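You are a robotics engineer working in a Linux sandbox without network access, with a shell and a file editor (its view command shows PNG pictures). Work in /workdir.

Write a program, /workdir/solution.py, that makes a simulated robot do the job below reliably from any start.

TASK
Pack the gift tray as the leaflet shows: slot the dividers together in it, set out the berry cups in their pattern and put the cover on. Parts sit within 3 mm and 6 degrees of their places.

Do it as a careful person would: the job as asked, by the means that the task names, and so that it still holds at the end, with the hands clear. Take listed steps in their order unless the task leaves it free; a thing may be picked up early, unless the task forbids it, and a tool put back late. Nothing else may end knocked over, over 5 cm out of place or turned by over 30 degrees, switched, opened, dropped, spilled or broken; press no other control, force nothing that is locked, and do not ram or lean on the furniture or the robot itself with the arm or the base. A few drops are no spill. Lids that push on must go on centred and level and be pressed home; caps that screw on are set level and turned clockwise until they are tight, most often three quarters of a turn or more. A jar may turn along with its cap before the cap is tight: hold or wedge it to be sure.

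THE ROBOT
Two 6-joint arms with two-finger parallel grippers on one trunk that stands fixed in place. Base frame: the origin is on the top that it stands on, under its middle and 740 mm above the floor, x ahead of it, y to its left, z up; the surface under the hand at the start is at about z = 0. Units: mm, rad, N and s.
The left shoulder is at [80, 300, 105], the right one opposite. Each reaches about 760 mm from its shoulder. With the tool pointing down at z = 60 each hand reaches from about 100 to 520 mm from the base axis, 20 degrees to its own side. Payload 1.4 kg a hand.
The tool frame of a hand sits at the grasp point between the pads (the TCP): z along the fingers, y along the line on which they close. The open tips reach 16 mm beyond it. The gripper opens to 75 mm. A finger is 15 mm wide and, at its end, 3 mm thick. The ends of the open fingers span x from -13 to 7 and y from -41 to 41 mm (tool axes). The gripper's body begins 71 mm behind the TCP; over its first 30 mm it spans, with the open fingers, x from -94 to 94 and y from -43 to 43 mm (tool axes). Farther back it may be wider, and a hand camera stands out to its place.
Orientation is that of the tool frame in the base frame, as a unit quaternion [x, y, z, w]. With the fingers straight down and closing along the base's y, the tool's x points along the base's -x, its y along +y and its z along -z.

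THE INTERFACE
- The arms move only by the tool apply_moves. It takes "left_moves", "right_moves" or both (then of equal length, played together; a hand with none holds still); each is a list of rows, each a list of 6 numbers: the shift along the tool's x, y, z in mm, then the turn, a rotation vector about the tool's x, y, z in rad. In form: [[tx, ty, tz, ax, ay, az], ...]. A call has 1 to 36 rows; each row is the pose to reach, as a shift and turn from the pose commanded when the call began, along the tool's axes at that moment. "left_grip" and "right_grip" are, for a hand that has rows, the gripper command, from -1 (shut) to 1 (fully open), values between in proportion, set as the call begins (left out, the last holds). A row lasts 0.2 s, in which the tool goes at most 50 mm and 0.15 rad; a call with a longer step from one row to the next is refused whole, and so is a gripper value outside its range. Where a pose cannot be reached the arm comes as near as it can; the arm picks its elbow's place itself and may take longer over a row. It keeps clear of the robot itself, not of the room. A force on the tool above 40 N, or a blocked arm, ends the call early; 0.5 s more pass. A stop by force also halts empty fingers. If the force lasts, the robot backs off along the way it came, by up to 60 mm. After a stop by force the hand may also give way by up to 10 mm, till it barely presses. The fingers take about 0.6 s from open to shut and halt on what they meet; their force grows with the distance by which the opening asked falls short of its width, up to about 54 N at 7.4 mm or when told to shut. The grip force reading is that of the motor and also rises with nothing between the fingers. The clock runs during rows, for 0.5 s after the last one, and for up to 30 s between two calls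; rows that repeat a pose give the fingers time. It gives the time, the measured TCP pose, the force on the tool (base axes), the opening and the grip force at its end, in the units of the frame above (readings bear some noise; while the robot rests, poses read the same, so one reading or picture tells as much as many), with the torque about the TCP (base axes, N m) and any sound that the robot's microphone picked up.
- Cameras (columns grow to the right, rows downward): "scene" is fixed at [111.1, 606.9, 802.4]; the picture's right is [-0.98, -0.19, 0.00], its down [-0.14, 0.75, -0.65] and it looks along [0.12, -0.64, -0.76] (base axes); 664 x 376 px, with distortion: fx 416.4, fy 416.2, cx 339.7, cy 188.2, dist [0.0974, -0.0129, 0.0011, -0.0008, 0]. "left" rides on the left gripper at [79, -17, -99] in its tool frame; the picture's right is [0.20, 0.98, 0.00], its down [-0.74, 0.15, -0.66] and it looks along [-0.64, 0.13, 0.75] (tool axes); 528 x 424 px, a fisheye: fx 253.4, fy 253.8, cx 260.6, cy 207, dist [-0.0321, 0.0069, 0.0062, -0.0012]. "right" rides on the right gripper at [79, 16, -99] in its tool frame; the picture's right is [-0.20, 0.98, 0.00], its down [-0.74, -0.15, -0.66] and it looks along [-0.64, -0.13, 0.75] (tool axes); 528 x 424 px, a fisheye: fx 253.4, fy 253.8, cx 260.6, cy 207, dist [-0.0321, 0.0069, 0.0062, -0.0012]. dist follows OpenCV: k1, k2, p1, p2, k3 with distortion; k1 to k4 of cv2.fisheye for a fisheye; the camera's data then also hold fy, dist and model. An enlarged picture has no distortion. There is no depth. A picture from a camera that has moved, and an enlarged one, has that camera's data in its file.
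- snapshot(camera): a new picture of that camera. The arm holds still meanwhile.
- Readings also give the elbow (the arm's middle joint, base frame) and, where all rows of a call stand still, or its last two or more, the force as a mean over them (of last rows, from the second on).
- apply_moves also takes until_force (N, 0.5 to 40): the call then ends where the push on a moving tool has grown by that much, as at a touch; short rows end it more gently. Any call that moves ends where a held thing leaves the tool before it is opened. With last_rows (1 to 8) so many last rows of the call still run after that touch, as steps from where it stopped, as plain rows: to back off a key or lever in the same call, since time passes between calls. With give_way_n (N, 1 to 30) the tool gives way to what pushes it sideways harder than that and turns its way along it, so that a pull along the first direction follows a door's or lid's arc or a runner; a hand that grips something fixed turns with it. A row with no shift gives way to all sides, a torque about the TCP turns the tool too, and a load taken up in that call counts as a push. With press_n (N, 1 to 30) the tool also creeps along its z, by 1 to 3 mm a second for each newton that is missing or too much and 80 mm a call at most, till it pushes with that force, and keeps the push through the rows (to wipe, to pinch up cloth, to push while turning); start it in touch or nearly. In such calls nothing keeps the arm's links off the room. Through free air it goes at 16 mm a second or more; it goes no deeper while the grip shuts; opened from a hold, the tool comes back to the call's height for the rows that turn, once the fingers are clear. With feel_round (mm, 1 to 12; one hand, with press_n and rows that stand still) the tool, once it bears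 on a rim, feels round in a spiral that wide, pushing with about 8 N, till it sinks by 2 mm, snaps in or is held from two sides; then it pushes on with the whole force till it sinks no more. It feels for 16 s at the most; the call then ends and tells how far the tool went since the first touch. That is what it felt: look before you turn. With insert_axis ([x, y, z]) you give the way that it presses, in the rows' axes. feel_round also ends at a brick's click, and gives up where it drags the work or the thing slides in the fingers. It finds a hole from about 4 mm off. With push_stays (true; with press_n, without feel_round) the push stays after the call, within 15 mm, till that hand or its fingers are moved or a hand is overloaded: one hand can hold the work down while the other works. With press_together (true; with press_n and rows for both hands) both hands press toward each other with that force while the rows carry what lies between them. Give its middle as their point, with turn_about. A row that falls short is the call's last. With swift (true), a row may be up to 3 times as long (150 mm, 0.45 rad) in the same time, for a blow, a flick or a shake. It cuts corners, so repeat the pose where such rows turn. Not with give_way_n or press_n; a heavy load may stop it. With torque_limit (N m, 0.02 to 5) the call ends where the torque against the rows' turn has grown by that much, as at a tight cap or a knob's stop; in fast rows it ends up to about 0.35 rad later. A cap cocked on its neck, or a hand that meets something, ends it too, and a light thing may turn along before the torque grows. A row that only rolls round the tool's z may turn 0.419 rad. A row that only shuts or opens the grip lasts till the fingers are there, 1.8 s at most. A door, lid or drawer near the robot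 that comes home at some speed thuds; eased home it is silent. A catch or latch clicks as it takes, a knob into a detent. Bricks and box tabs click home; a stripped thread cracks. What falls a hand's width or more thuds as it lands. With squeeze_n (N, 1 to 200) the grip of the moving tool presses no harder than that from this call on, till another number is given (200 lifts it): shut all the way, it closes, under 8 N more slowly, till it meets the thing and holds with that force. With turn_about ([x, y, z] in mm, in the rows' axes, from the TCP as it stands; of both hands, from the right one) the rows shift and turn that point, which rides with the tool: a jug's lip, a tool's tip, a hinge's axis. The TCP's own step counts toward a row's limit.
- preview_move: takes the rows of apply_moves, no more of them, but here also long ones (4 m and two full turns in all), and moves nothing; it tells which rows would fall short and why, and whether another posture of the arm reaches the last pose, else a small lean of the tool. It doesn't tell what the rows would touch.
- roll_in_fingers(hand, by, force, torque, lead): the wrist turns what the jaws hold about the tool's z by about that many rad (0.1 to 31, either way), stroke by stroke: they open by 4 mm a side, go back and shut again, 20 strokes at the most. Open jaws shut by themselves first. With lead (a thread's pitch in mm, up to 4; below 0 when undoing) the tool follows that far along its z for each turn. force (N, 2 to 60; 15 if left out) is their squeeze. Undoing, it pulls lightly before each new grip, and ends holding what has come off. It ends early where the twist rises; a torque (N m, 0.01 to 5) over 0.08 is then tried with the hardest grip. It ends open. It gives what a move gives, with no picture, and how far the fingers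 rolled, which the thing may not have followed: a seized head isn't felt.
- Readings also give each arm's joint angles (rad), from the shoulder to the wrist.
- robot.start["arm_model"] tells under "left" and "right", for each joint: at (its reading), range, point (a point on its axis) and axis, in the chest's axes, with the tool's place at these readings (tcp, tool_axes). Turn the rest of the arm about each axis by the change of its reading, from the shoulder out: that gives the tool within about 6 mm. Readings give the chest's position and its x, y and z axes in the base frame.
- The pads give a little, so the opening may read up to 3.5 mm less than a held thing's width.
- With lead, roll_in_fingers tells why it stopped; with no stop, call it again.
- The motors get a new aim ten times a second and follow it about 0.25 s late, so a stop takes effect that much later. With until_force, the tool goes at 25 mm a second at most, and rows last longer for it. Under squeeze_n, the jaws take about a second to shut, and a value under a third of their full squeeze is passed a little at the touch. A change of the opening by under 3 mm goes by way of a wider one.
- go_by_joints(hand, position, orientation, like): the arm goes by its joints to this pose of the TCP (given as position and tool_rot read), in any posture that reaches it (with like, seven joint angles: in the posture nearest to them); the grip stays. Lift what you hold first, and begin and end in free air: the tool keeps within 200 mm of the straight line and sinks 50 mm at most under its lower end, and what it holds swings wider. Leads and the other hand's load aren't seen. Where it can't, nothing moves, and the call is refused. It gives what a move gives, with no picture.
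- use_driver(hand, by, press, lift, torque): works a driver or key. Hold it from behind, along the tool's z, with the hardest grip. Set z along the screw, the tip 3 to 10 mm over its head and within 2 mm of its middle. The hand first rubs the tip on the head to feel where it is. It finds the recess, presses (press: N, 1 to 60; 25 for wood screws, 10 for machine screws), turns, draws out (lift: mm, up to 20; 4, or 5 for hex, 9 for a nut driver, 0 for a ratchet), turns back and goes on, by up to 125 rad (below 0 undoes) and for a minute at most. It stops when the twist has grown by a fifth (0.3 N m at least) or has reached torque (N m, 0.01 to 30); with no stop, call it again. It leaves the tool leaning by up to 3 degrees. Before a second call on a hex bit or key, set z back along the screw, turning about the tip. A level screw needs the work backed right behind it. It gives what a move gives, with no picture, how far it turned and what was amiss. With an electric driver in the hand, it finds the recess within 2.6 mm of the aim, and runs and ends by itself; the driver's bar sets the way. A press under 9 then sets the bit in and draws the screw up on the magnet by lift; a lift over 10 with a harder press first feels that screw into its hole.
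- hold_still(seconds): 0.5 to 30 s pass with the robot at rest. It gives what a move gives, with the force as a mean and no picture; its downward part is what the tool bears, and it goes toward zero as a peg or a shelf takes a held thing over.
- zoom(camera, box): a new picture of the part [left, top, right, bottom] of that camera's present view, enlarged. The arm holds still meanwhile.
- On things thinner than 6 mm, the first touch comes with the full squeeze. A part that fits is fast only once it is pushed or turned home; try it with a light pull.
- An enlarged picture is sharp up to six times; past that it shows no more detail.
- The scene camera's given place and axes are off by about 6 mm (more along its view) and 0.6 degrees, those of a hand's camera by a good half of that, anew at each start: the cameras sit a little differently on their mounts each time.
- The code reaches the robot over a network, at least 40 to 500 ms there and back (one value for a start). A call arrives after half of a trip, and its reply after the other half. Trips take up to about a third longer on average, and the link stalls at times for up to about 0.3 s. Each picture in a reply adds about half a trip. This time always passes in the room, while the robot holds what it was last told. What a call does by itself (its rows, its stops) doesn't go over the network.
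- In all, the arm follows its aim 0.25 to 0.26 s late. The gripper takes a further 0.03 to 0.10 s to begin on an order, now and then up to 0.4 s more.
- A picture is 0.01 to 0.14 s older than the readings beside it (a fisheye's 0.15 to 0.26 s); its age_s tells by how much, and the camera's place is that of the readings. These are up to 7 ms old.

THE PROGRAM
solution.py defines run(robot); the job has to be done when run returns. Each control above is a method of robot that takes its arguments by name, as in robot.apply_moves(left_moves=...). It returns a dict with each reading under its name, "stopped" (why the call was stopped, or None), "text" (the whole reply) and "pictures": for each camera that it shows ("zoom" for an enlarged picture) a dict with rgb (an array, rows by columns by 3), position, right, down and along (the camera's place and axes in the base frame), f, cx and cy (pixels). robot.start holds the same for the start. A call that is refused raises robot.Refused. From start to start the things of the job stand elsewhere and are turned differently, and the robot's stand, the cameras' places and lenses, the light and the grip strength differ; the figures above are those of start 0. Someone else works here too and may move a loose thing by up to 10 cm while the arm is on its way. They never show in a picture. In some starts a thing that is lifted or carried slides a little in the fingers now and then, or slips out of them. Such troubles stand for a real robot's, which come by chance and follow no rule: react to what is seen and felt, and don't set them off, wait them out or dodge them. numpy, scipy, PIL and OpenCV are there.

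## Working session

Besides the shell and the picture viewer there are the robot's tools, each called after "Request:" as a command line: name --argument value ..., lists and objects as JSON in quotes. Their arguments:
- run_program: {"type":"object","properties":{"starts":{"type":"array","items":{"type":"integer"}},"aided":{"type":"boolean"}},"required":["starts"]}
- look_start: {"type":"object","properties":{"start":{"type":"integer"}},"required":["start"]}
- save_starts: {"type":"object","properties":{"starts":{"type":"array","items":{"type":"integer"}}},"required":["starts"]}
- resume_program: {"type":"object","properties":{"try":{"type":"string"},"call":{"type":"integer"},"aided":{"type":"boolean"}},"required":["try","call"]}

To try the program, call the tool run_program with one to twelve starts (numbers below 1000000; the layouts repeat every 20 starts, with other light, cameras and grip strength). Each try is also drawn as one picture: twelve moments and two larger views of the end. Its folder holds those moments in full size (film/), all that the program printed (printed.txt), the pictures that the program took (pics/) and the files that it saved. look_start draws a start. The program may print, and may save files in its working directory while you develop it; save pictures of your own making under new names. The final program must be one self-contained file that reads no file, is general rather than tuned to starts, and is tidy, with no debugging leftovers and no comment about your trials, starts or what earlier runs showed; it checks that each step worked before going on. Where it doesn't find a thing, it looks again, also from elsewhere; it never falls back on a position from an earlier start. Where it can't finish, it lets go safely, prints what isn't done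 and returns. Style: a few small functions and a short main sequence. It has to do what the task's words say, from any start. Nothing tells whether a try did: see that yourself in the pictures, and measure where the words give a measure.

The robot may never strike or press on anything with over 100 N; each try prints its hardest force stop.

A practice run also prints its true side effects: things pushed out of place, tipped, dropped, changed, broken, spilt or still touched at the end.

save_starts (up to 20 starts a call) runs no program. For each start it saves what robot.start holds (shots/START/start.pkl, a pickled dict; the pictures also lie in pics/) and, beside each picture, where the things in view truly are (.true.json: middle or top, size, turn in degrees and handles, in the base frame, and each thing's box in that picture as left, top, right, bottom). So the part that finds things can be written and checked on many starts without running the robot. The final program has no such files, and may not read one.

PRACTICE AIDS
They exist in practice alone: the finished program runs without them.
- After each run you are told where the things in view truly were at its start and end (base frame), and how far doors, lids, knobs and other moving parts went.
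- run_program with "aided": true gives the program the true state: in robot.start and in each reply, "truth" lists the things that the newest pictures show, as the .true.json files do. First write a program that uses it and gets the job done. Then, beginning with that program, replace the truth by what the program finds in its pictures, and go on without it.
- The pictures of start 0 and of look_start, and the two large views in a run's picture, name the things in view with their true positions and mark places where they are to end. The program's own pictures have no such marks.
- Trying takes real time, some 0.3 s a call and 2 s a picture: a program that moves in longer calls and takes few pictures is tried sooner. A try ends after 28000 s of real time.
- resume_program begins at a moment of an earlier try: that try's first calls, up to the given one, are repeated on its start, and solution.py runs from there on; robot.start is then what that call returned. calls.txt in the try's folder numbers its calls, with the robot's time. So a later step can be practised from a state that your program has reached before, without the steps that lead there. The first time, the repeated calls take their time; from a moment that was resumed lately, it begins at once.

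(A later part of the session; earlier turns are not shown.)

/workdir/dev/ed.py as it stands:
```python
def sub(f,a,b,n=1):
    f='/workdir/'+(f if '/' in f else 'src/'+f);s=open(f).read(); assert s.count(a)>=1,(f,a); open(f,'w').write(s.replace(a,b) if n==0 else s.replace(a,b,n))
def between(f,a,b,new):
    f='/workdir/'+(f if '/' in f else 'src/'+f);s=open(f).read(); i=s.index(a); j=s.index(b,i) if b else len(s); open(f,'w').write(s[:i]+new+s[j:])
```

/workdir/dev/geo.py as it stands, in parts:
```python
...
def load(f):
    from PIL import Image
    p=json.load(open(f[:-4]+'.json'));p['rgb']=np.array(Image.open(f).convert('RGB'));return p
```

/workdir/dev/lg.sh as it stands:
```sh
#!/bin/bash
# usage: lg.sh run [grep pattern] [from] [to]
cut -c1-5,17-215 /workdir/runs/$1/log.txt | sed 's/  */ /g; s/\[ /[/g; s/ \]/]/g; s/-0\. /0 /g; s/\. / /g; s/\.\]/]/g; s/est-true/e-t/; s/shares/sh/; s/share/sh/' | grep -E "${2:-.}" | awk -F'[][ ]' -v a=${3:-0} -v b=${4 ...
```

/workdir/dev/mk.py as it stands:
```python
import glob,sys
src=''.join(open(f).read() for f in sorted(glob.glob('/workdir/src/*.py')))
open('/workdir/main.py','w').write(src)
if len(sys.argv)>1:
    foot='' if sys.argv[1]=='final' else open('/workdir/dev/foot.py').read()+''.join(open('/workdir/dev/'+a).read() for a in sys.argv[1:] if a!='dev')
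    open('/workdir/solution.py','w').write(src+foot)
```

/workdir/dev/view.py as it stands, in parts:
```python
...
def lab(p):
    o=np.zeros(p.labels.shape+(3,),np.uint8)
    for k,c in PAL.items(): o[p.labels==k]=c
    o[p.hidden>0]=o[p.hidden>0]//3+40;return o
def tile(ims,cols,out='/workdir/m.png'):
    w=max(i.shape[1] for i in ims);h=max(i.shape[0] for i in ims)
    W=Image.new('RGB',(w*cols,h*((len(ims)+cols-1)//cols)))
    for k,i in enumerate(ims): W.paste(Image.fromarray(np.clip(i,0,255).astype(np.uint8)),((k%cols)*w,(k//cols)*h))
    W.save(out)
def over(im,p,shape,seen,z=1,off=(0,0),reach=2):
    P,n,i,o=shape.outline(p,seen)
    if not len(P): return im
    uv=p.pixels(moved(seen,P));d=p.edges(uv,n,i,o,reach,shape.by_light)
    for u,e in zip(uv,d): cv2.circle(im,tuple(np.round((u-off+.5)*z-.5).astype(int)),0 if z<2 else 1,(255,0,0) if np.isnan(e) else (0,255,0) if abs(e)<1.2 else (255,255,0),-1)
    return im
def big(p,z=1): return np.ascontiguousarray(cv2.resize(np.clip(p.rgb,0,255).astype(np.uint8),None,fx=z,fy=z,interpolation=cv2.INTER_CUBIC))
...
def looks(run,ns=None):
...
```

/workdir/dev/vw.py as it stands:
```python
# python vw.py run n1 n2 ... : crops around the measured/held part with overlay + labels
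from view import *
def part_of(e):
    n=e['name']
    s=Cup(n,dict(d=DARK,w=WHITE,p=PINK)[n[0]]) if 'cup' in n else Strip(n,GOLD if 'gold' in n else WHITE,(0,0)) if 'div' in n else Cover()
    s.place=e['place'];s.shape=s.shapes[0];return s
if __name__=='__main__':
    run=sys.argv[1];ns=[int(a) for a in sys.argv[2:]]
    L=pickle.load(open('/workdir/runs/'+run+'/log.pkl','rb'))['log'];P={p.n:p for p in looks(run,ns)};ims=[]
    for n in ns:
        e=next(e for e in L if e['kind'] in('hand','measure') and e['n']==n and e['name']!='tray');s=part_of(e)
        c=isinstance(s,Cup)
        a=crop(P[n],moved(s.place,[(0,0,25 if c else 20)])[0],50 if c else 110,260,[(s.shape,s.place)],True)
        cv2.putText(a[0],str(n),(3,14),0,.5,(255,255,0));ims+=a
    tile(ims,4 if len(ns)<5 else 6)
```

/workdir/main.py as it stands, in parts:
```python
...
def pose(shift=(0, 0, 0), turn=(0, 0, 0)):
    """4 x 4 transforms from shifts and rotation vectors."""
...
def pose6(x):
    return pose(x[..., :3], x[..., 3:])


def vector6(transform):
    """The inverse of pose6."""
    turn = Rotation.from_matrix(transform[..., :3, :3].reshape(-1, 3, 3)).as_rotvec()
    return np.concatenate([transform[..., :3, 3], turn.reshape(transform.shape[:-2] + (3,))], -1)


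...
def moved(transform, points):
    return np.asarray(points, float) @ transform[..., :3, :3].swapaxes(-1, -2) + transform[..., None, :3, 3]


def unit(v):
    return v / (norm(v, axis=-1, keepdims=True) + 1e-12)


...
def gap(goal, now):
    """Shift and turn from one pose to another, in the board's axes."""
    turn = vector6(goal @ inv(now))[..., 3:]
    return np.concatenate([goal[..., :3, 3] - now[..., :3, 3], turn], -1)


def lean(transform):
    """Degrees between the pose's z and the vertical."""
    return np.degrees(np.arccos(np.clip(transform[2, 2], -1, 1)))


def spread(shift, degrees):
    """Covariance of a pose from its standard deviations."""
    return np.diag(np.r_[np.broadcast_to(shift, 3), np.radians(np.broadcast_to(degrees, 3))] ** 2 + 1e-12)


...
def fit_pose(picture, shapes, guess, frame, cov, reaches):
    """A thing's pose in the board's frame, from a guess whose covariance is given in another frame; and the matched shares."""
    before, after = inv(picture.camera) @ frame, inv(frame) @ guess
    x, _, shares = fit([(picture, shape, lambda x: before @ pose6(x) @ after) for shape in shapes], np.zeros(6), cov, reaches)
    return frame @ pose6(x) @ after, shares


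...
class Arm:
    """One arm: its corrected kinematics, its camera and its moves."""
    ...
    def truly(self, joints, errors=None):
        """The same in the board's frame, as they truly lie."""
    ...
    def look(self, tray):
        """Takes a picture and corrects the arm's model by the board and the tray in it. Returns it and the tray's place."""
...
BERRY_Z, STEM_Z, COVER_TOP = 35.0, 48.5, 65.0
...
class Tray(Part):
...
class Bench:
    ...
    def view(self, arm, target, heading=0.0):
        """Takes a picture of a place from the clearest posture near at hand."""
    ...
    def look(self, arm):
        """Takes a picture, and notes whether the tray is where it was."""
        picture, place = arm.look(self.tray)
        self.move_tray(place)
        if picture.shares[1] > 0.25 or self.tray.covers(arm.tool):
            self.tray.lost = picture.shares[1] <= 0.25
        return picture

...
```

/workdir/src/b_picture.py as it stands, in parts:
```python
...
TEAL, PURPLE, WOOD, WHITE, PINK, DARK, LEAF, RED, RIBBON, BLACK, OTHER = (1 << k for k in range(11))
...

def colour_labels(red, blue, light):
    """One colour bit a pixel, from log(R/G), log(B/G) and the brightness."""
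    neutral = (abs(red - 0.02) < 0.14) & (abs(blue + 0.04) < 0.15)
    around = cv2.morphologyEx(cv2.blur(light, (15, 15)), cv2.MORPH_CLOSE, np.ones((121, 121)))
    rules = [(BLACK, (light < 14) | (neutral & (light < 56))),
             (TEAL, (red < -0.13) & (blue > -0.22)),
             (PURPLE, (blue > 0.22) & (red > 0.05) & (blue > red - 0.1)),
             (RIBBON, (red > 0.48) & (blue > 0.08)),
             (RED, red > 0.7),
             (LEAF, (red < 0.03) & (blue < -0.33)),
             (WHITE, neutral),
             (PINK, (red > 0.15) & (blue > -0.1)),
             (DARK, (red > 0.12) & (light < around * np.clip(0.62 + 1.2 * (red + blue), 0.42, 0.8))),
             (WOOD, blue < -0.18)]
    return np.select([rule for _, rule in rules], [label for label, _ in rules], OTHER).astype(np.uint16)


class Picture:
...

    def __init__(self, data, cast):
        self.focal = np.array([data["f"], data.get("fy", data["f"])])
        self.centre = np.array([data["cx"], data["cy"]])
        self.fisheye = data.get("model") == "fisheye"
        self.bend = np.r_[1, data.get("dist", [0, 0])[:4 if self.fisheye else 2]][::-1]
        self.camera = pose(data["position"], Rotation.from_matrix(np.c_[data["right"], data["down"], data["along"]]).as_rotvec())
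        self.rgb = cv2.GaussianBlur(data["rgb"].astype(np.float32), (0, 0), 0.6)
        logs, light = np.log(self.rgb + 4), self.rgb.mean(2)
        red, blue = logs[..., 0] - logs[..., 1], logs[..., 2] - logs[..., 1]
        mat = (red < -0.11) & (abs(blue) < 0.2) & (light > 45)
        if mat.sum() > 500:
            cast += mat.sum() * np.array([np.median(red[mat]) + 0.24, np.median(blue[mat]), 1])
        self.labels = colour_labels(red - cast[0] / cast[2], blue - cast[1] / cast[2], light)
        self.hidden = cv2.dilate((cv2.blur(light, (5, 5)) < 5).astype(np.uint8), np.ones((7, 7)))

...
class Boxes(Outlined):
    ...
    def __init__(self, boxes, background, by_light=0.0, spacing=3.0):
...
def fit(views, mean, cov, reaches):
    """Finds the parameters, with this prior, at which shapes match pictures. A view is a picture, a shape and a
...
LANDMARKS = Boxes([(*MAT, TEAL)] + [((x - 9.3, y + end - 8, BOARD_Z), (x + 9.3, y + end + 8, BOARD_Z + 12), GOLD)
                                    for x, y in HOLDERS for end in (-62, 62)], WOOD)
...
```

```bash
cd /workdir/dev; for r in 017_start1 018_start5 018_start9 018_start16; do echo $r; ./lg.sh $r 'PUT.*div|inhand.*w 1\.|measure.*div|NOT HOME' 0 130 | grep -A5 PUT | grep -vE '^--' | sed 's/inhand None//' | cut -c1-150; done | head -90
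```

```text
017_start1
[40 PUT gold divider 2 left tilt 0
[44  sh 0.98 w 1.8 [8.85 0.14 -30.06 0.08 -0.29 0.11] place [28.07 -1.73 48.34 0.09 0.14 -89.66] e-t [0.08 0.24 0.34] tilt 0 yaw 90.0
[47  sh 0.98 w 1.8 [8.47 0.2 -30.41 0.14 0.79 0.27] place [28.32 0.23 47.63 0.77 0.9 -89.58] e-t [0.34 -0.03 -0.37] tilt 0 yaw 90.0
[49  sh 0.74 w 1.5 [7.86 0.15 -30.31 0.07 0.95 0.34] place [28.13 1.14 18.23 0.39 0.53 -89.92] e-t [0.15 1 0.22] tilt 1 yaw 90.0
[52 measure gold divider True sh 0.77 [28.42 0.63 17.07 -0.24 0.15 -89.86] e-t [-0.51 0.65 0.07] tilt 0 yaw 90.0
[55 measure gold divider True sh 0.74 [-76.14 254.96 11.92 0.8 0.76 90.23] e-t [-0.9 -0.05 -0.08] tilt 0 yaw -90.0
[63 PUT gold divider 2 left tilt 1
[69  sh 0.96 w 1.6 [7.76 0.06 -29.48 -0.04 0.88 0.12] place [-29.49 0.5 48.04 0.51 0.73 -90.21] e-t [-0.46 0.31 1.04] tilt 1 yaw 90.0
[71  sh 0.98 w 1.6 [7.95 0.06 -29.17 -0.06 0.21 0.07] place [-28.44 -0.81 49.55 -0.61 -0.61 -90.14] e-t [-0.44 0.38 0.55] tilt 1 yaw 90.0
[73  sh 0.72 w 1.6 [7.7 -0.04 -29.5 -0.11 0.8 0.03] place [-28.79 1.33 18.14 0.32 0.68 -89.79] e-t [0.27 0.17 0.14] tilt 1 yaw 90.0
[76 measure gold divider True sh 0.80 [-28.78 0.7 17.02 -0.15 0.02 -90] e-t [0.25 -0.28 0.02] tilt 0 yaw 90.0
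[80 measure gold divider True sh 0.78 [-28.66 0.66 16.81 -0.19 0.02 -89.95] e-t [0.38 -0.32 -0.19] tilt 0 yaw 90.0
[93 PUT white divider 2 left tilt 0
[99  sh 0.85 w 1.4 [9.02 -0.06 -29.69 -0.22 0.31 0.01] place [-1.73 28.28 48.53 0.05 0.46 -0.2] e-t [-0.62 -0.73 1.53] tilt 0 yaw 0.0
[102  sh 0.87 w 1.4 [8.61 -0.06 -29.83 -0.24 1.21 0.15] place [-0.7 28.7 48.71 -0.09 1.04 -0.16] e-t [-0.45 -0.27 0.71] tilt 0 yaw 0.0
[105  sh 0.57 w 1.4 [6.84 0.25 -37.22 -0.24 4.83 -0.14] place [-2.47 28.87 11.21 -0.35 3.95 -0.08] e-t [-0.51 -0.04 -6.82] tilt 0 yaw 0.0
[105 NOT HOME 3.1
[107  sh 0.89 w 1.4 [8.79 -0.08 -29.35 -0.29 0.79 0.06] place [0.53 27.88 58.95 -0.46 -0.3 0.09] e-t [-0.54 -1 1.95] tilt 1 yaw 0.0
[127 PUT white divider 2 left tilt 0
018_start5
[41 PUT gold divider 2 left tilt 1
[44  sh 0.98 w 1.5 [8.67 0.03 -29.36 -0.1 0.8 0.02] place [26.96 -0.27 48.36 0.44 0.47 -89.77] e-t [-0.03 0.59 0.36] tilt 1 yaw 90.0
[49  sh 0.93 w 1.5 [8.67 0.03 -29.3 -0.12 1.01 0.07] place [27.97 -0.46 49.62 0.16 0.05 -89.85] e-t [-0.04 -0.5 0.62] tilt 1 yaw 90.0
[51  sh 0.80 w 1.5 [8.59 -0.03 -28.96 -0.23 0.77 0.09] place [28.06 0.2 18.76 -0.09 0.36 -89.96] e-t [0.13 0.16 0.76] tilt 1 yaw 90.0
[54 measure gold divider True sh 0.51 [28.4 0.04 16.97 0.19 -0.06 -89.88] e-t [0.36 0.02 -0.03] tilt 0 yaw 90.0
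[57 measure gold divider True sh 0.71 [-30.96 255.27 11.99 0.43 0.45 90.3] e-t [-0.82 0.27 -0.01] tilt 0 yaw -90.0
[69 PUT gold divider 2 left tilt 15
[72  sh 1.00 w 1.6 [27.07 -0.15 -42.88 -0.18 15.85 -0.07] place [-29.7 0.47 50.22 0.07 0.16 -89.98] e-t [0.31 0.43 0.22] tilt 1 yaw 90.0
[77  sh 1.00 w 1.6 [27.25 -0.17 -42.52 -0.22 15.5 -0.08] place [-29.2 0.34 48.94 -0.25 -0.06 -89.99] e-t [-0.17 0.39 -0.06] tilt 1 yaw 90.0
[79  sh 0.59 w 1.6 [27.23 -0.26 -42.72 -0.29 16.21 -0.09] place [-28.77 -0.05 17.85 0.37 0.92 -90.1] e-t [-0.69 -0.25 -0.15] tilt 1 yaw 90.0
[82 measure gold divider True sh 0.61 [-28.4 -0.62 17.02 0.09 -0.04 -89.94] e-t [0.58 -0.63 0.02] tilt 0 yaw 90.0
[86 measure gold divider True sh 0.89 [28.4 -0.15 16.91 0.06 0.09 -89.95] e-t [0.4 -0.17 -0.09] tilt 0 yaw 90.0
[98 PUT white divider 2 left tilt 1
[101  sh 0.84 w 1.5 [7.43 -0.03 -28.47 -0.26 1.07 0.09] place [-1.74 27.02 49.72 -0.18 0.51 -0] e-t [-0.62 0.07 0.72] tilt 1 yaw 180.0
[103  sh 0.80 w 1.5 [7.29 -0.06 -28.34 -0.32 1.45 0.15] place [-0.67 27.65 49.25 -0.1 0.53 0.05] e-t [-0.54 -0.32 1.25] tilt 1 yaw 180.0
[106  sh 0.61 w 1.5 [6.8 -0.11 -28.22 -0.39 2.26 0.15] place [-1.26 27.98 18.67 -0.06 1.2 -0.04] e-t [-0.96 -1.01 1.67] tilt 0 yaw 180.0
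[109 measure white divider True sh 0.69 [-0.51 28.45 17.03 -0.18 -0.12 -0.17] e-t [-0.54 -0.5 0.03] tilt 0 yaw 180.0
[112 measure white divider True sh 0.84 [185.24 -0.46 12.06 0.38 0.25 89.92] e-t [0.33 -0.48 0.06] tilt 0 yaw -90.0
[120 PUT white divider 2 left tilt 1
[123  sh 0.78 w 1.4 [7.06 -0.07 -29.51 -0.26 1.23 0.08] place [-0.53 -28.39 49.28 -0.04 0.91 0.18] e-t [-0.3 -0.38 1.27] tilt 0 yaw -180.0
[126  sh 0.56 w 1.4 [6.71 -0.1 -29.44 -0.32 2.08 0.12] place [-0.7 -29.18 18.91 -0.42 1.27 0.22] e-t [-0.39 -1.08 0.9] tilt 1 yaw -180.0
[129 measure white divider True sh 0.59 [-0.68 -28.9 17.04 -0.21 -0.07 0.11] e-t [-0.7 -0.84 0.04] tilt 0 yaw -180.0
018_start9
[40 PUT gold divider 2 left tilt 0
[44  sh 0.87 w 1.3 [8.66 0.13 -28.86 0.02 -0.07 -0.04] place [27.87 -0.35 48.92 0.12 0.03 -89.97] e-t [-0.14 0.62 0.92] tilt 0 yaw 90.0
[46  sh 0.67 w 1.3 [8.55 0.09 -28.88 -0.04 0.34 0.04] place [28.09 -0.11 17.52 0.39 0.73 -90.17] e-t [-0.85 0.72 0.51] tilt 0 yaw 90.0
[49 measure gold divider True sh 0.71 [28.14 0.45 17.03 -0.15 0.07 -90.08] e-t [0.17 1.46 0.03] tilt 0 yaw 90.0
[52 measure gold divider True sh 0.81 [-31.09 254.91 11.91 0.82 0.78 90.02] e-t [-0.84 -0.1 -0.09] tilt 0 yaw -90.0
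[54 measure gold divider True sh 0.81 [-30.16 254.77 11.99 0.29 0.28 89.93] e-t [-0.07 -0.23 -0.01] tilt 0 yaw -90.0
[61 PUT gold divider 2 left tilt 0
[64  sh 0.97 w 1.6 [8.31 0.14 -29.81 0.01 0.14 -0.04] place [-29.5 -0.63 48.48 0.06 0.39 -89.96] e-t [-0.45 0.3 0.48] tilt 0 yaw 90.0
[66  sh 0.68 w 1.6 [8.74 0.06 -29.71 -0.07 -0.24 -0.11] place [-28.59 -0.36 17.17 -0.28 0.19 -90.23] e-t [-0.51 -0.35 0.17] tilt 0 yaw 90.0
[69 measure gold divider True sh 0.86 [-28.26 0.3 17.06 -0.3 0.15 -90.01] e-t [-0.19 0.32 0.06] tilt 0 yaw 90.0
[73 measure gold divider True sh 0.88 [28.69 1.26 16.84 -0.06 0.16 -90.2] e-t [0.73 2.24 -0.16] tilt 0 yaw 90.0
[73 measure gold divider True sh 0.91 [28.63 2.84 16.66 -0.47 0.34 -90.33] e-t [0.75 3.86 -0.34] tilt 0 yaw 90.0
[83 PUT white divider 2 left tilt 1
[86  sh 0.81 w 1.6 [7.6 0.02 -28.87 -0.18 0.91 -0.01] place [-0.83 28 48.23 -0.16 0.33 0.17] e-t [-0.75 0.04 0.23] tilt 0 yaw 0.0
[88  sh 0.54 w 1.6 [7.62 -0.01 -28.64 -0.24 0.86 -0.02] place [-0.83 28.28 18.3 -0.21 0.11 0.01] e-t [-0.81 -0.67 0.3] tilt 0 yaw 0.0
[91 measure white divider True sh 0.71 [-0.44 28.24 17.09 -0.35 -0.06 0.01] e-t [-0.45 -0.67 0.09] tilt 0 yaw 0.0
[94 measure white divider True sh 0.56 [184.75 -0.51 11.94 0.45 0.45 90.07] e-t [-0.11 -0.51 -0.06] tilt 0 yaw -90.0
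[96 measure white divider True sh 0.83 [185.37 0.16 12.03 -0.05 0.05 90.15] e-t [0.37 0.18 0.03] tilt 0 yaw -90.0
[101 PUT white divider 2 left tilt 0
[107  sh 0.87 w 1.4 [8.49 -0.04 -29.76 -0.15 0.07 0.03] place [0.55 -28.4 49.09 0.05 0.14 0.07] e-t [-0.41 -0.41 1.09] tilt 0 yaw -180.0
[110  sh 0.00 w 1.4 [7.92 -0.05 -29.48 -0.19 0.09 0.02] place [-0.92 -28.36 18.47 -0.1 0.32 0.04] e-t [-0.84 -0.33 1.47] tilt 0 yaw -180.0
[113 measure white divider True sh 0.64 [-0.81 -28.23 17.1 -0.42 -0.05 -0] e-t [-0.82 -0.12 0.1] tilt 0 yaw -180.0
[117 measure white divider True sh 0.46 [0.04 28.93 17.1 -0.57 -0.03 0.04] e-t [0.03 0.07 0.09] tilt 0 yaw 0.0
[117 measure white divider True sh 0.42 [-0.01 29.4 16.9 -0.58 0.02 0.14] e-t [0 0.54 -0.1] tilt 0 yaw 0.0
018_start16
[39 PUT gold divider 2 left tilt 0
[41  sh 0.91 w 1.4 [8.15 -0.06 -32.24 0.15 -0.2 -0.12] place [26.87 -2.2 48.51 -0.61 -0.17 -90.03] e-t [-0.06 -0.08 3.51] tilt 1 yaw 90.0
[45  sh 0.88 w 1.4 [7.94 -0.04 -32.8 0.23 0.33 -0.12] place [28 0.09 48.4 0.63 0.31 -90.14] e-t [-1.05 -0.06 2.4] tilt 1 yaw 90.0
[48  sh 0.62 w 1.4 [8.5 -0.09 -32.85 0.19 0.06 -0.04] place [27.55 -0.41 19.6 0.15 0.12 -90.02] e-t [-0.46 -0.45 2.6] tilt 0 yaw 90.0
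[51 measure gold divider True sh 0.65 [27.91 0.08 17.01 -0.14 0.06 -89.85] e-t [-0.06 0.09 0.01] tilt 0 yaw 90.0
[54 measure gold divider True sh 0.80 [-76.15 254.98 11.93 0.8 0.72 90.05] e-t [-0.91 -0.03 -0.08] tilt 0 yaw -90.0
[62 PUT gold divider 2 left tilt 0
[65  sh 0.97 w 1.4 [8.55 0.21 -30.46 0.08 0.08 -0.05] place [-29.45 -0.57 48.09 0.08 0.37 -90.15] e-t [-0.4 0.36 0.09] tilt 0 yaw 90.0
[67  sh 0.71 w 1.4 [8.58 0.14 -30.69 0.05 -0.39 -0.06] place [-29.19 0.27 17.95 -0.16 -0.12 -90.08] e-t [-0.18 0.31 -0.05] tilt 1 yaw 90.0
[70 measure gold divider True sh 0.80 [-29.02 0.13 16.98 -0.06 -0.1 -90.07] e-t [-0.03 0.16 -0.02] tilt 0 yaw 90.0
[74 measure gold divider True sh 0.78 [-28.99 0.52 16.86 -0.4 0.23 -90.03] e-t [0.11 0.55 -0.14] tilt 0 yaw 90.0
[74 measure gold divider True sh 1.00 [-29.41 0.2 16.99 -0.7 0.61 -90.15] e-t [-0.21 0.22 -0.01] tilt 0 yaw 90.0
[84 PUT white divider 2 left tilt 0
[91  sh 0.86 w 1.8 [7.61 0.11 -30.66 -0.07 0.47 0.01] place [0.15 27.86 48.63 -0.05 0.2 0.35] e-t [-0.8 -0.13 1.63] tilt 0 yaw 0.0
[93  sh 0.07 w 1.8 [7.42 0.12 -30.53 -0.08 0.37 0.01] place [-1.02 27.8 18.2 -0.16 0.25 -0.05] e-t [-0.95 -1.16 1.2] tilt 0 yaw 0.0
[96 measure white divider True sh 0.61 [-0.85 27.99 17.08 -0.32 -0.06 -0.04] e-t [-0.87 -0.93 0.08] tilt 0 yaw 0.0
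[99 measure white divider True sh 0.66 [185.75 0.43 12.07 0 -0.03 -90.02] e-t [0.74 0.43 0.07] tilt 0 yaw -90.0
[101 measure white divider True sh 0.79 [185.74 1.05 12.12 -0.18 0.16 -89.99] e-t [0.8 1.05 0.12] tilt 0 yaw -90.0
[111 PUT white divider 2 left tilt 2
[115  sh 0.87 w 1.5 [7.73 0.07 -28.7 -0.04 0.08 -0.02] place [-0.47 -28.43 48.92 0.06 -0.12 0.26] e-t [-0.5 -0.45 1.92] tilt 0 yaw 0.0
[117  sh 0.06 w 1.5 [6.88 0.44 -36.23 0.03 3.15 -0.39] place [-1.1 -28.74 10.97 -0.15 3.1 -0.35] e-t [-0.34 -0.7 -6.05] tilt 0 yaw 0.0
```

```bash
cd /workdir/dev; ./lg.sh 018_start9 '' | grep -A16 'PICK cover' | head -40 | cut -c1-170; ./lg.sh 018_start9 '!!'
```

```text
[686 PICK cover [92 325 14 0 0 -4] 4 goals cost 7 left tilt 15
[689 look l sh 0.38 0.00 jump [-0.16 -0.23 -0.4 -0.08 0.08 0.04] at [91 322 142] tray [0.11 1.31 0.44] 
[689 measure cover True sh 0.85 [92.02 325.63 13.56 0.11 -0.1 176.24] e-t [-0.92 -0.42 1.56] tilt 0 yaw -94.0
[691 look l sh 0.39 0.00 jump [0.24 -0.09 0.23 0 -0.06 -0.01] at [89 323 128] tray [0.11 1.31 0.44] 
[691 measure cover True sh 0.83 [91.71 326.15 13.16 0.11 -0.08 176.35] e-t [-1.24 0.11 1.16] tilt 0 yaw -94.0
[696 look l sh 0.37 0.00 jump [-0.11 0.02 -0.16 -0.02 0.03 0.02] at [88 323 149] tray [0.11 1.31 0.44] 
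[696 inhand None sh 0.78 w 38.6 [-19.47 -0.03 -85.64 19.54 5.38 148.73] place [89.25 323.96 60.71 1.61 0.78 176.1] e-t [-0.93 -0.67 1.71] tilt 1 yaw -94.0
[696 PUT cover 4 left tilt 14
[698 look l sh 0.00 0.00 jump [0 0 0 0 0 -0] at [-3 4 159] tray [0.11 1.31 0.44] 
[698 inhand None sh 0.79 w 38.6 [-19.46 0.21 -85.63 19.61 5.12 148.82] place [-2.48 2.09 71.08 1 0.23 90.7] e-t [-0.87 0.72 0.07] tilt 1 yaw -179.0
[698 NOT HOME 13.6
[700 look l sh 0.00 0.00 jump [0 0 0 0 0 0] at [-5 5 160] tray [0.11 1.31 0.44] 
[700 inhand None sh 0.80 w 38.6 [-19.48 0.14 -85.61 19.58 5.22 148.8] place [-5.67 3.93 72.69 2.35 0.53 90.62] e-t [-0.26 0.05 0.66] tilt 2 yaw -179.0
[702 look l sh 0.62 0.00 jump [-0.16 0.31 0.03 0.06 -0.01 0.05] at [-25 15 161] tray [0.11 1.31 0.44] 
[704 look l sh 0.00 0.00 jump [0 0 0 0 0 0] at [-19 -15 157] tray [0.11 1.31 0.44] 
[704 found all
[706 look l sh 0.00 0.00 jump [0 0 0 0 0 -0] at [-19 -17 159] tray [0 0 0] 
--
[819 PICK cover [-39 163 12 -6 5 2] 4 goals cost 7 left tilt 8
[822 look l sh 0.00 0.00 jump [0 0 0 0 0 0] at [-33 169 139] tray [0 1.47 0.35] 
[822 measure cover False sh 0.38 [-38.56 162.58 11.83 -7.73 -8.58 -177.64] e-t [12.18 19.88 -26.54] tilt 18 yaw -95.0
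[822 FAILED something has been moved
[824 look l sh 0.70 0.09 jump [0.03 0.02 -0.35 0.03 0.07 -0.08] at [-30 165 163] tray [0.24 1.34 0.33] e-t [0 0.47 -0.5]
[826 look l sh 0.71 0.08 jump [-0.33 -0.21 -0.02 -0.01 0.05 -0.06] at [-31 170 165] tray [0.17 1.34 0.32] e-t [0.24 0.34 -0.5]
[826 measure cover True sh 0.61 [-47.09 147.81 12.66 -8.28 6.64 -3.1] e-t [5.15 6.99 -26.09] tilt 18 yaw -95.0
[826 found all
[826 PICK cover [-47 148 13 -8 7 -3] 4 goals cost 7 left tilt 7
[829 look l sh 0.65 0.06 jump [0.26 0.53 0.31 0.06 -0.1 0.15] at [-40 160 142] tray [0.36 1.17 0.32] e-t [0.17 0.34 -0.5]
[829 measure cover True sh 0.60 [-45.3 150.2 12.5 13 14.07 177.11] e-t [8.19 10.01 -26.52] tilt 18 yaw -95.0
[831 look l sh 0.00 0.00 jump [0 0 0 0 0 -0] at [-36 162 126] tray [0.36 1.17 0.32] 
[831 measure cover True sh 0.62 [-46.22 151.08 12.73 13.1 12.98 177.27] e-t [7.31 10.35 -26.21] tilt 18 yaw -95.0
[839 FAILED the hand does not get to the cover
[839 PICK cover [-46 151 13 13 13 177] 4 goals cost 7 left tilt 5
[842 look l sh 0.00 0.00 jump [0 0 0 0 0 -0] at [-36 162 140] tray [0.36 1.17 0.32] 
[842 measure cover True sh 0.63 [-45.86 145.53 13.5 13.67 13.3 177.83] e-t [5.89 8.96 -25.5] tilt 18 yaw -94.0
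[844 look l sh 0.00 0.00 jump [0 0 0 0 0 -0] at [-35 157 128] tray [0.36 1.17 0.32] 
[844 measure cover True sh 0.60 [-44.96 148.54 13.34 13.98 11.98 178.8] e-t [6.86 11.36 -25.58] tilt 18 yaw -94.0
[850 FAILED the hand does not get to the cover
[850 PICK cover [-45 149 13 14 12 179] 4 goals cost 7 left tilt 4
[853 look l sh 0.69 0.04 jump [-0.23 0.23 -0.35 -0.02 0.13 0.12] at [-35 158 141] tray [0.38 1.14 0.31] e-t [0.36 0.17 -0.5]
[407 !! apply_moves stopped in row 8 (right hand): the held thing left the tool; the commanded pose is now the measured one []
[792 !! apply_moves stopped in row 23 (left hand): the held thing left the tool; the commanded pose is now the measured one []
```

```bash
cd /workdir/dev; cat > t30.py <<'E'
from view import *
P=looks('018_start9',[691,698,702]);ims=[]
for p in P: ims+=[big(p)]
for p in P: ims+=[lab(p)]
tile(ims,3)
E
python t30.py
```

```text
(no output)
```

View /workdir/m.png

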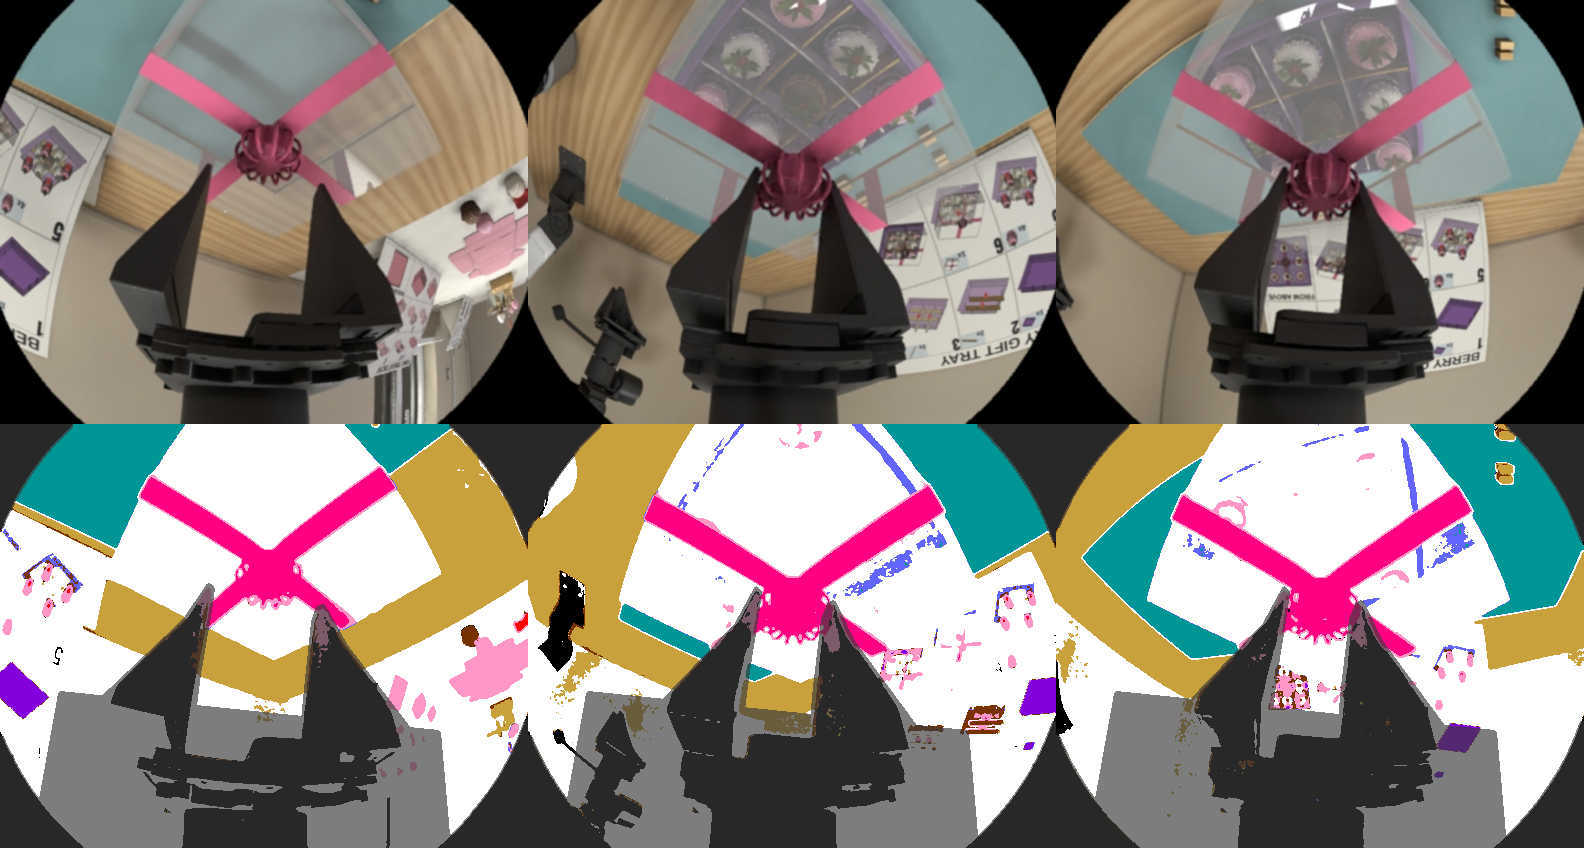

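```bash
cd /workdir/dev; cat > t30.py <<'E'
from view import *
P=looks('018_start9',[698,700,702,704,706]);ims=[]
tray=Tray()
for p in P:
    cast=p.e['cast'];logs=np.log(cv2.GaussianBlur(p.rgb,(0,0),0.8)+4);red,blue=logs[...,0]-logs[...,1]-cast[0]/cast[2],logs[...,2]-logs[...,1]-cast[1]/cast[2]
    if p.n==698:
        print(cast[:2]/cast[2])
        for nm,(u,v) in dict(teal=(130,165),teal2=(330,190),wall=(385,60),wall2=(165,50),wall3=(360,140),floor=(285,40),white=(305,45),veil=(440,90),out=(480,40),leaflet=(400,190)).items(): print(nm,red[v-2:v+3,u-2:u+3].mean().round(3),blue[v-2:v+3,u-2:u+3].mean().round(3),red[v-2:v+3,u-2:u+3].std().round(3),p.rgb[v,u])
    ims.append(np.clip(np.dstack([128+red*700,128+0*red,128+blue*700]),0,255))
tile(ims[:3],3)
E
python t30.py
```

```text
[0. 0.]
teal -0.07 -0.021 0.002 [141.89 152.03 149.09]
teal2 -0.063 -0.019 0.019 [138.95 149.58 147.49]
wall 0.063 0.094 0.015 [155.33 145.11 160.25]
wall2 -0.01 0.021 0.022 [114.15 118.07 118.86]
wall3 -0.124 -0.007 0.003 [147.08 167.33 165.5 ]
floor 0.041 -0.042 0.019 [116.87 112.55 108.78]
white 0.05 0.02 0.005 [135.31 127.7  131.17]
veil -0.242 -0.001 0.004 [119.84 153.95 153.98]
out -0.233 -0.008 0.007 [119.94 152.26 151.82]
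leaflet 0.009 -0.047 0.001 [178.74 176.99 168.91]
```

View /workdir/m.png

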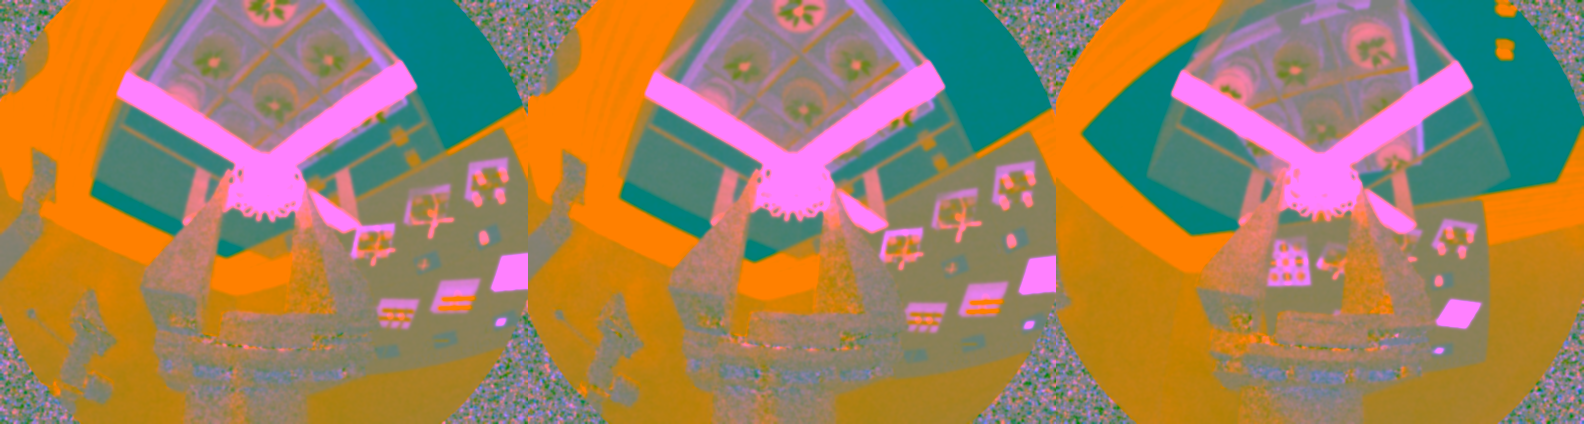

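```bash
cd /workdir/dev; cat > e1.py <<'E'
from ed import *
sub('b_picture.py','''def colour_labels(red, blue, light):
    """One colour bit a pixel, from log(R/G), log(B/G) and the brightness."""''','''def colour_labels(red, blue, light, milky):
    """One colour bit a pixel, from log(R/G), log(B/G) and the brightness. Through the milky cover, colours are faint."""''')
sub('b_picture.py','''             (TEAL, (red < -0.13) & (blue > -0.22)),
             (PURPLE, (blue > 0.22) & (red > 0.05) & (blue > red - 0.1)),''','''             (TEAL, (red < (-0.03 if milky else -0.13)) & (blue > -0.22)),
             (PURPLE, (blue > 0.22) & (red > 0.05) & (blue > red - 0.1) | milky & neutral & (blue > 0.01)),''')
sub('b_picture.py','def __init__(self, data, cast):','def __init__(self, data, cast, milky=False):')
sub('b_picture.py','if mat.sum() > 500:','if mat.sum() > 500 and not milky:')
sub('b_picture.py','cast[1] / cast[2], light)','cast[1] / cast[2], light, milky)')
E
python e1.py; python mk.py; cat > t30.py <<'E'
from view import *
import view
class R: pass
run='018_start9'
D=pickle.load(open('/workdir/runs/'+run+'/log.pkl','rb'));r=R();r.start=pickle.load(open('/workdir/shots/9/start.pkl','rb'))
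P0=Picture
view.Picture=lambda d,c:P0(d,c,True)
P=looks(run,[698,700,702,704,706,708]);ims=[];labs=[]
tray=Tray();tray.place=P[0].e['tray']
for p in P:
    e=p.e;a=Arm(r,e['side'],e['stand']);a.errors,a.cov,a.joints,a.slack,a.lens=e['errors'],e['cov'].astype(float),e['joints'],e['slack'],e['lens']
    def board_seen(x): return inv(a.truly(a.joints, x[..., :36])[0] @ a.lens)
    views = [(p, LANDMARKS, board_seen), (p, tray.shapes[0], lambda x: board_seen(x) @ tray.place @ pose6(x[..., 36:]))]
    mean, doubt = np.r_[a.errors, np.zeros(6)], block_diag(a.cov, tray.DRIFT)
    x,cov,sh=fit(views,mean,doubt,(6,3,2))
    print(p.n,np.round(sh,2),gap(a.truly(a.joints,x[:36])[0],a.tool)*[1,1,1,57,57,57],x[36:]*[1,1,1,57,57,57])
    im=big(p)
    for _,s,f in views: over(im,p,s,f(x))
    ims.append(im);labs.append(lab(p))
tile([ims[0],ims[2],ims[4],labs[0],labs[2],labs[4]],3)
E
python t30.py
```

```text
698 [0.32 0.22] [ 0.13 -0.21  0.39 -0.03 -0.13 -0.11] [ 0.19  0.06  0.    0.   -0.   -0.06]
700 [0.33 0.22] [-0.07  0.25 -0.11  0.09 -0.02 -0.06] [ 0.15  0.01  0.    0.   -0.   -0.03]
702 [0.64 0.2 ] [-0.11  0.35 -0.01  0.06 -0.01  0.05] [-0.31 -0.19  0.    0.   -0.   -0.17]
704 [0.39 0.26] [ 0.52  0.3   0.08 -0.02 -0.06  0.22] [ 0.   -0.05  0.   -0.   -0.   -0.05]
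706 [0.39 0.25] [ 0.48  0.22  0.2  -0.04 -0.08  0.18] [ 0.04  0.03  0.   -0.   -0.   -0.03]
708 [0.56 0.24] [ 0.05 -0.33 -0.22  0.06 -0.07 -0.09] [ 0.24  0.26  0.   -0.    0.    0.05]
```

View /workdir/m.png

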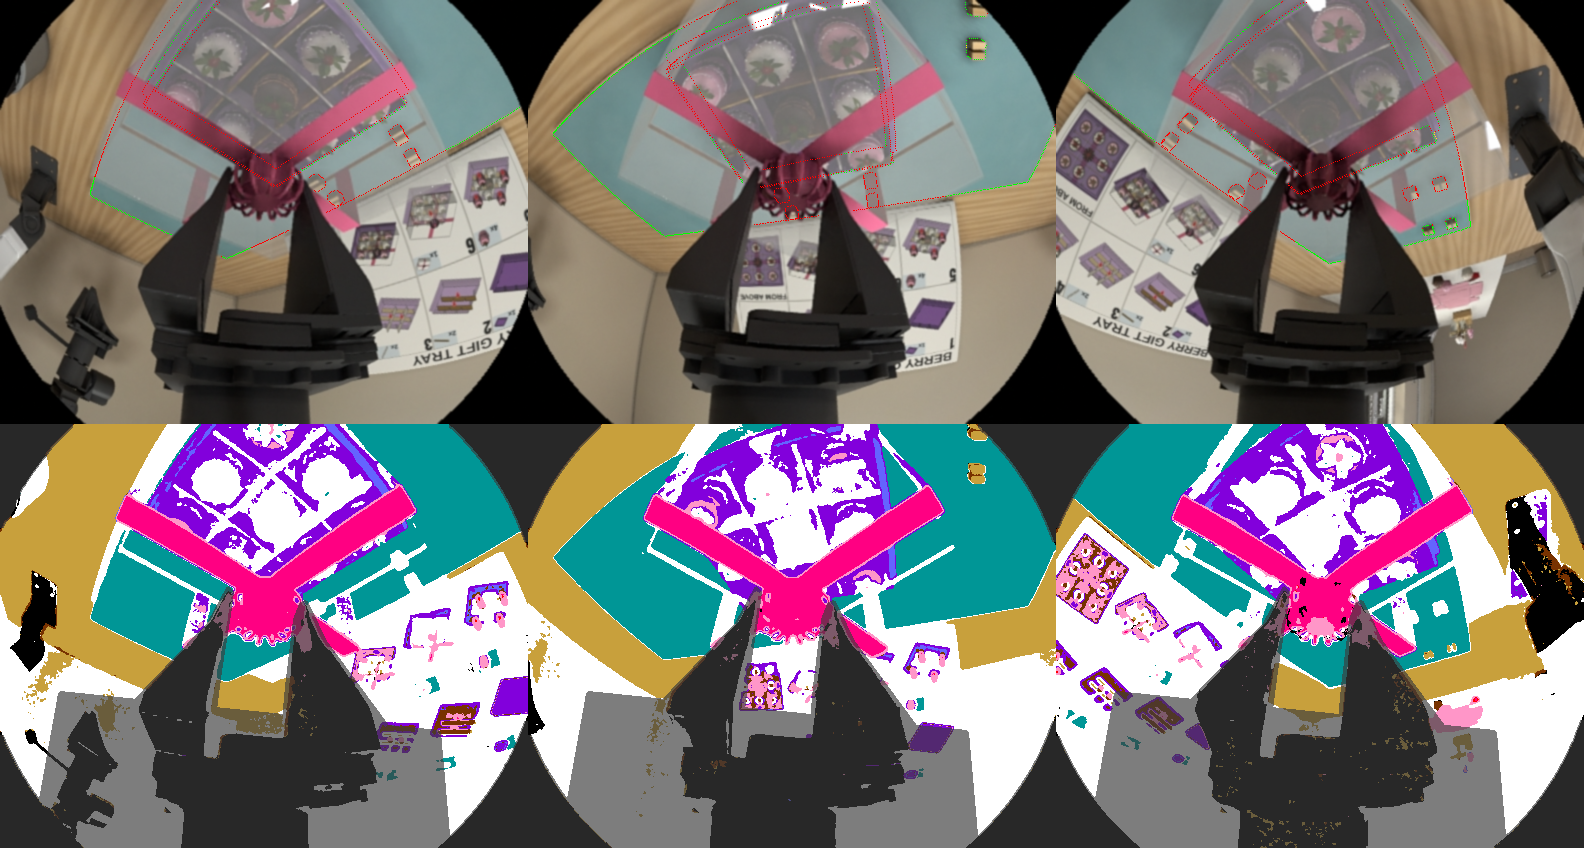

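```bash
cd /workdir/dev; cat > t31.py <<'E'
# in-hand cup fit with outline over the board vs. the error seen after release
from view import *
from vw import part_of
for run in sys.argv[1:]:
    L=pickle.load(open('/workdir/runs/'+run+'/log.pkl','rb'))['log'];seq=[];look=None;items=[]
    for e in L:
        if e['kind']=='look': look=e
        if e['kind']=='hand' and 'cup' in e['name']: seq.append((e,look))
        elif e['kind']=='measure':
            if seq and e['name']==seq[0][0]['name'] and e['n']-seq[-1][0]['n']<=4 and abs(e['place'][:2,3]).max()<80 and len(seq)>=3: items.append((seq,e,pre))
            seq=[]
            if 'cup' in e['name'] and norm(e['place'][:2,3]-look['tool'][:2,3])<40: pre=e
    P={p.n:p for p in looks(run,[s[0][0]['n'] for s,_,_ in items])}
    for seq,e,pre in items:
        (h0,l0),(h,lk)=seq[0],seq[-1];p=P[h0['n']];c=part_of(h0)
        berry=pose(moved(c.place,[(0,0,BERRY_Z)])[0])@pose(turn=vector6(l0['tool'])[3:])
        out=[]
        for cov in (spread((0.7,0.3,1.5),(2.5,2.5,0.3)),):
            place,sh=fit_pose(p,c.shapes,c.place,berry,cov,(6,3,2))
            ih=inv(l0['tool'])@place
            out+=['sh',np.round(sh,2),'base-shift',(ih-h['in_hand'])[:3,3].round(1),'turn',(vector6(inv(berry)@place@inv(c.place)@berry)[3:5]*57.3).round(1)]
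        R=np.array([unit(lk['tool'][:2,0]),unit(lk['tool'][:2,1])])
        print(run[9:],h0['n'],e['name'][:2],'in' if abs(c.place[:2,3]).max()<80 else '  ','tilt %2.0f'%(180-lean(lk['tool'])),'after-contact',(R@(e['place']-h['place'])[:2,3]).round(1),*out)
E
python t31.py 017_start1 018_start5 018_start9 018_start16 | sed 's/  */ /g'
```

```text
1 165 da tilt 30 after-contact [0.9 0.1] sh [0.36 0. ] base-shift [-1.6 -0.2 -0.5] turn [ 0.4 -1.8]
1 213 wh tilt 10 after-contact [-0.2 -0. ] sh [0.69 1. ] base-shift [ 0. -0. 0.6] turn [0.6 0.2]
1 239 wh tilt 30 after-contact [-4.4 0.3] sh [0. 0.] base-shift [0.2 1.1 0.6] turn [-0.5 -0.1]
1 288 wh in tilt 30 after-contact [ 0.7 -0.3] sh [0. 1.] base-shift [-0.1 0.2 0.2] turn [-0.6 -0.1]
1 350 wh tilt 30 after-contact [ 2.7 -0.2] sh [0.12 1. ] base-shift [-1.2 -0.9 -2.9] turn [ 1.4 -0.6]
1 377 wh in tilt 40 after-contact [-1.7 1.8] sh [0. 0.] base-shift [-0. 0. 0.] turn [-0. 0.]
1 436 wh tilt 19 after-contact [-0.1 0.5] sh [0.5 1. ] base-shift [-2.7 0.2 -0.8] turn [-0.2 -3.3]
1 529 pi tilt 10 after-contact [-1. 0.2] sh [0.69 1. ] base-shift [-1.1 0.6 -0.6] turn [-0.5 -1.1]
1 554 pi tilt 1 after-contact [-0.9 0.1] sh [0.56 1. ] base-shift [-1.2 -0.2 0.1] turn [ 0.4 -1.5]
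1 578 pi tilt 9 after-contact [-0.2 -1.3] sh [0.61 1. ] base-shift [-0.5 -1.4 -1.2] turn [1.1 0.2]
1 617 pi tilt 10 after-contact [-0.3 -0.3] sh [0.64 1. ] base-shift [-0.6 -0.5 -0.4] turn [ 1. -0.2]
1 689 wh tilt 0 after-contact [-0.9 -0.4] sh [0.41 1. ] base-shift [-1.3 0.3 0.5] turn [-0.4 -2. ]
5 145 da tilt 0 after-contact [-1.2 0.2] sh [0.32 1. ] base-shift [-1.3 0.5 0.4] turn [-0.2 -2. ]
5 190 wh tilt 34 after-contact [-5.8 -2.2] sh [0.53 1. ] base-shift [-7.9 -2.9 -5. ] turn [1. 0.]
5 216 wh in tilt 10 after-contact [-0.5 -3.3] sh [0. 1.] base-shift [-0. -0.2 -0. ] turn [ 0.2 -0. ]
5 236 wh in tilt 10 after-contact [-0.4 -0.1] sh [0.03 1. ] base-shift [-0.1 0.2 0.1] turn [-0.1 -0.3]
5 268 wh tilt 20 after-contact [0.5 0. ] sh [0.53 1. ] base-shift [-1.5 -0.5 1. ] turn [ 0.2 -2.5]
5 303 wh tilt 20 after-contact [-1.1 1. ] sh [0.36 1. ] base-shift [-1.5 1.1 0.6] turn [-1.5 -1.9]
5 337 wh tilt 10 after-contact [1. 0.6] sh [0.67 1. ] base-shift [-0.6 0.5 -0.4] turn [-0.5 -0.3]
9 136 da tilt 20 after-contact [ 0.2 -0.9] sh [0.56 0. ] base-shift [-1.7 -0.6 -0.3] turn [ 0.9 -1.9]
9 175 da in tilt 20 after-contact [-0.9 0.4] sh [0. 1.] base-shift [-0. 0.3 0.3] turn [-0. -0.]
9 245 wh tilt 20 after-contact [ 1.2 -0.4] sh [0.38 1. ] base-shift [-0.2 0.5 0.2] turn [ 0.9 -0.3]
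9 267 wh tilt 0 after-contact [-0. -0.9] sh [0.66 1. ] base-shift [-0.8 0.2 0.9] turn [-0.4 -1.5]
9 303 wh tilt 20 after-contact [-0.4 -0.1] sh [0.53 0. ] base-shift [-1.6 -0.2 -0.9] turn [ 0.3 -1.7]
9 339 wh tilt 10 after-contact [0. 1.2] sh [0.44 1. ] base-shift [-1.1 0.8 0.1] turn [-0.6 -1.4]
9 425 wh tilt 12 after-contact [-0.1 0.1] sh [0.52 1. ] base-shift [-0.5 0.2 5.5] turn [-0.3 -1.5]
9 472 pi tilt 0 after-contact [-0.7 0.8] sh [0.66 1. ] base-shift [-0.5 0.9 -0.5] turn [-0.5 -0.8]
9 496 pi in tilt 20 after-contact [-1.1 0.1] sh [0.03 1. ] base-shift [-0. 0.7 -0.4] turn [ 0.3 -0.2]
9 524 pi tilt 20 after-contact [-0.9 -0.1] sh [0.58 0. ] base-shift [-1. 0.2 0.7] turn [-0.2 -1.5]
9 547 pi tilt 20 after-contact [ 2.2 -3.4] sh [0.47 1. ] base-shift [-0. -1.8 -2. ] turn [ 1. -0.1]
9 581 pi in tilt 20 after-contact [-1.8 2.2] sh [0.05 0. ] base-shift [-0. 0.1 -0. ] turn [-0.2 -0. ]
9 623 pi in tilt 20 after-contact [-0.1 -0.6] sh [0.22 0. ] base-shift [0.3 0.5 1.2] turn [-0.7 0.4]
9 647 pi tilt 21 after-contact [-0.3 -1.5] sh [0.35 0. ] base-shift [-0.9 -0.7 2.2] turn [ 0.2 -1.6]
9 669 pi in tilt 10 after-contact [-0.2 -0.2] sh [0.18 1. ] base-shift [0.8 0.1 0.3] turn [-0.2 1.1]
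16 160 da tilt 10 after-contact [2.6 0.2] sh [0.78 0. ] base-shift [-0.2 0.1 -6.8] turn [ 0.5 -1.1]
16 235 wh tilt 0 after-contact [-1. -0.7] sh [0.24 1. ] base-shift [-1.4 -0.2 0.3] turn [-0.5 -1.9]
16 263 wh tilt 9 after-contact [-0.4 1.4] sh [0.51 1. ] base-shift [-0.3 1. -0.4] turn [-0.8 -0.6]
```

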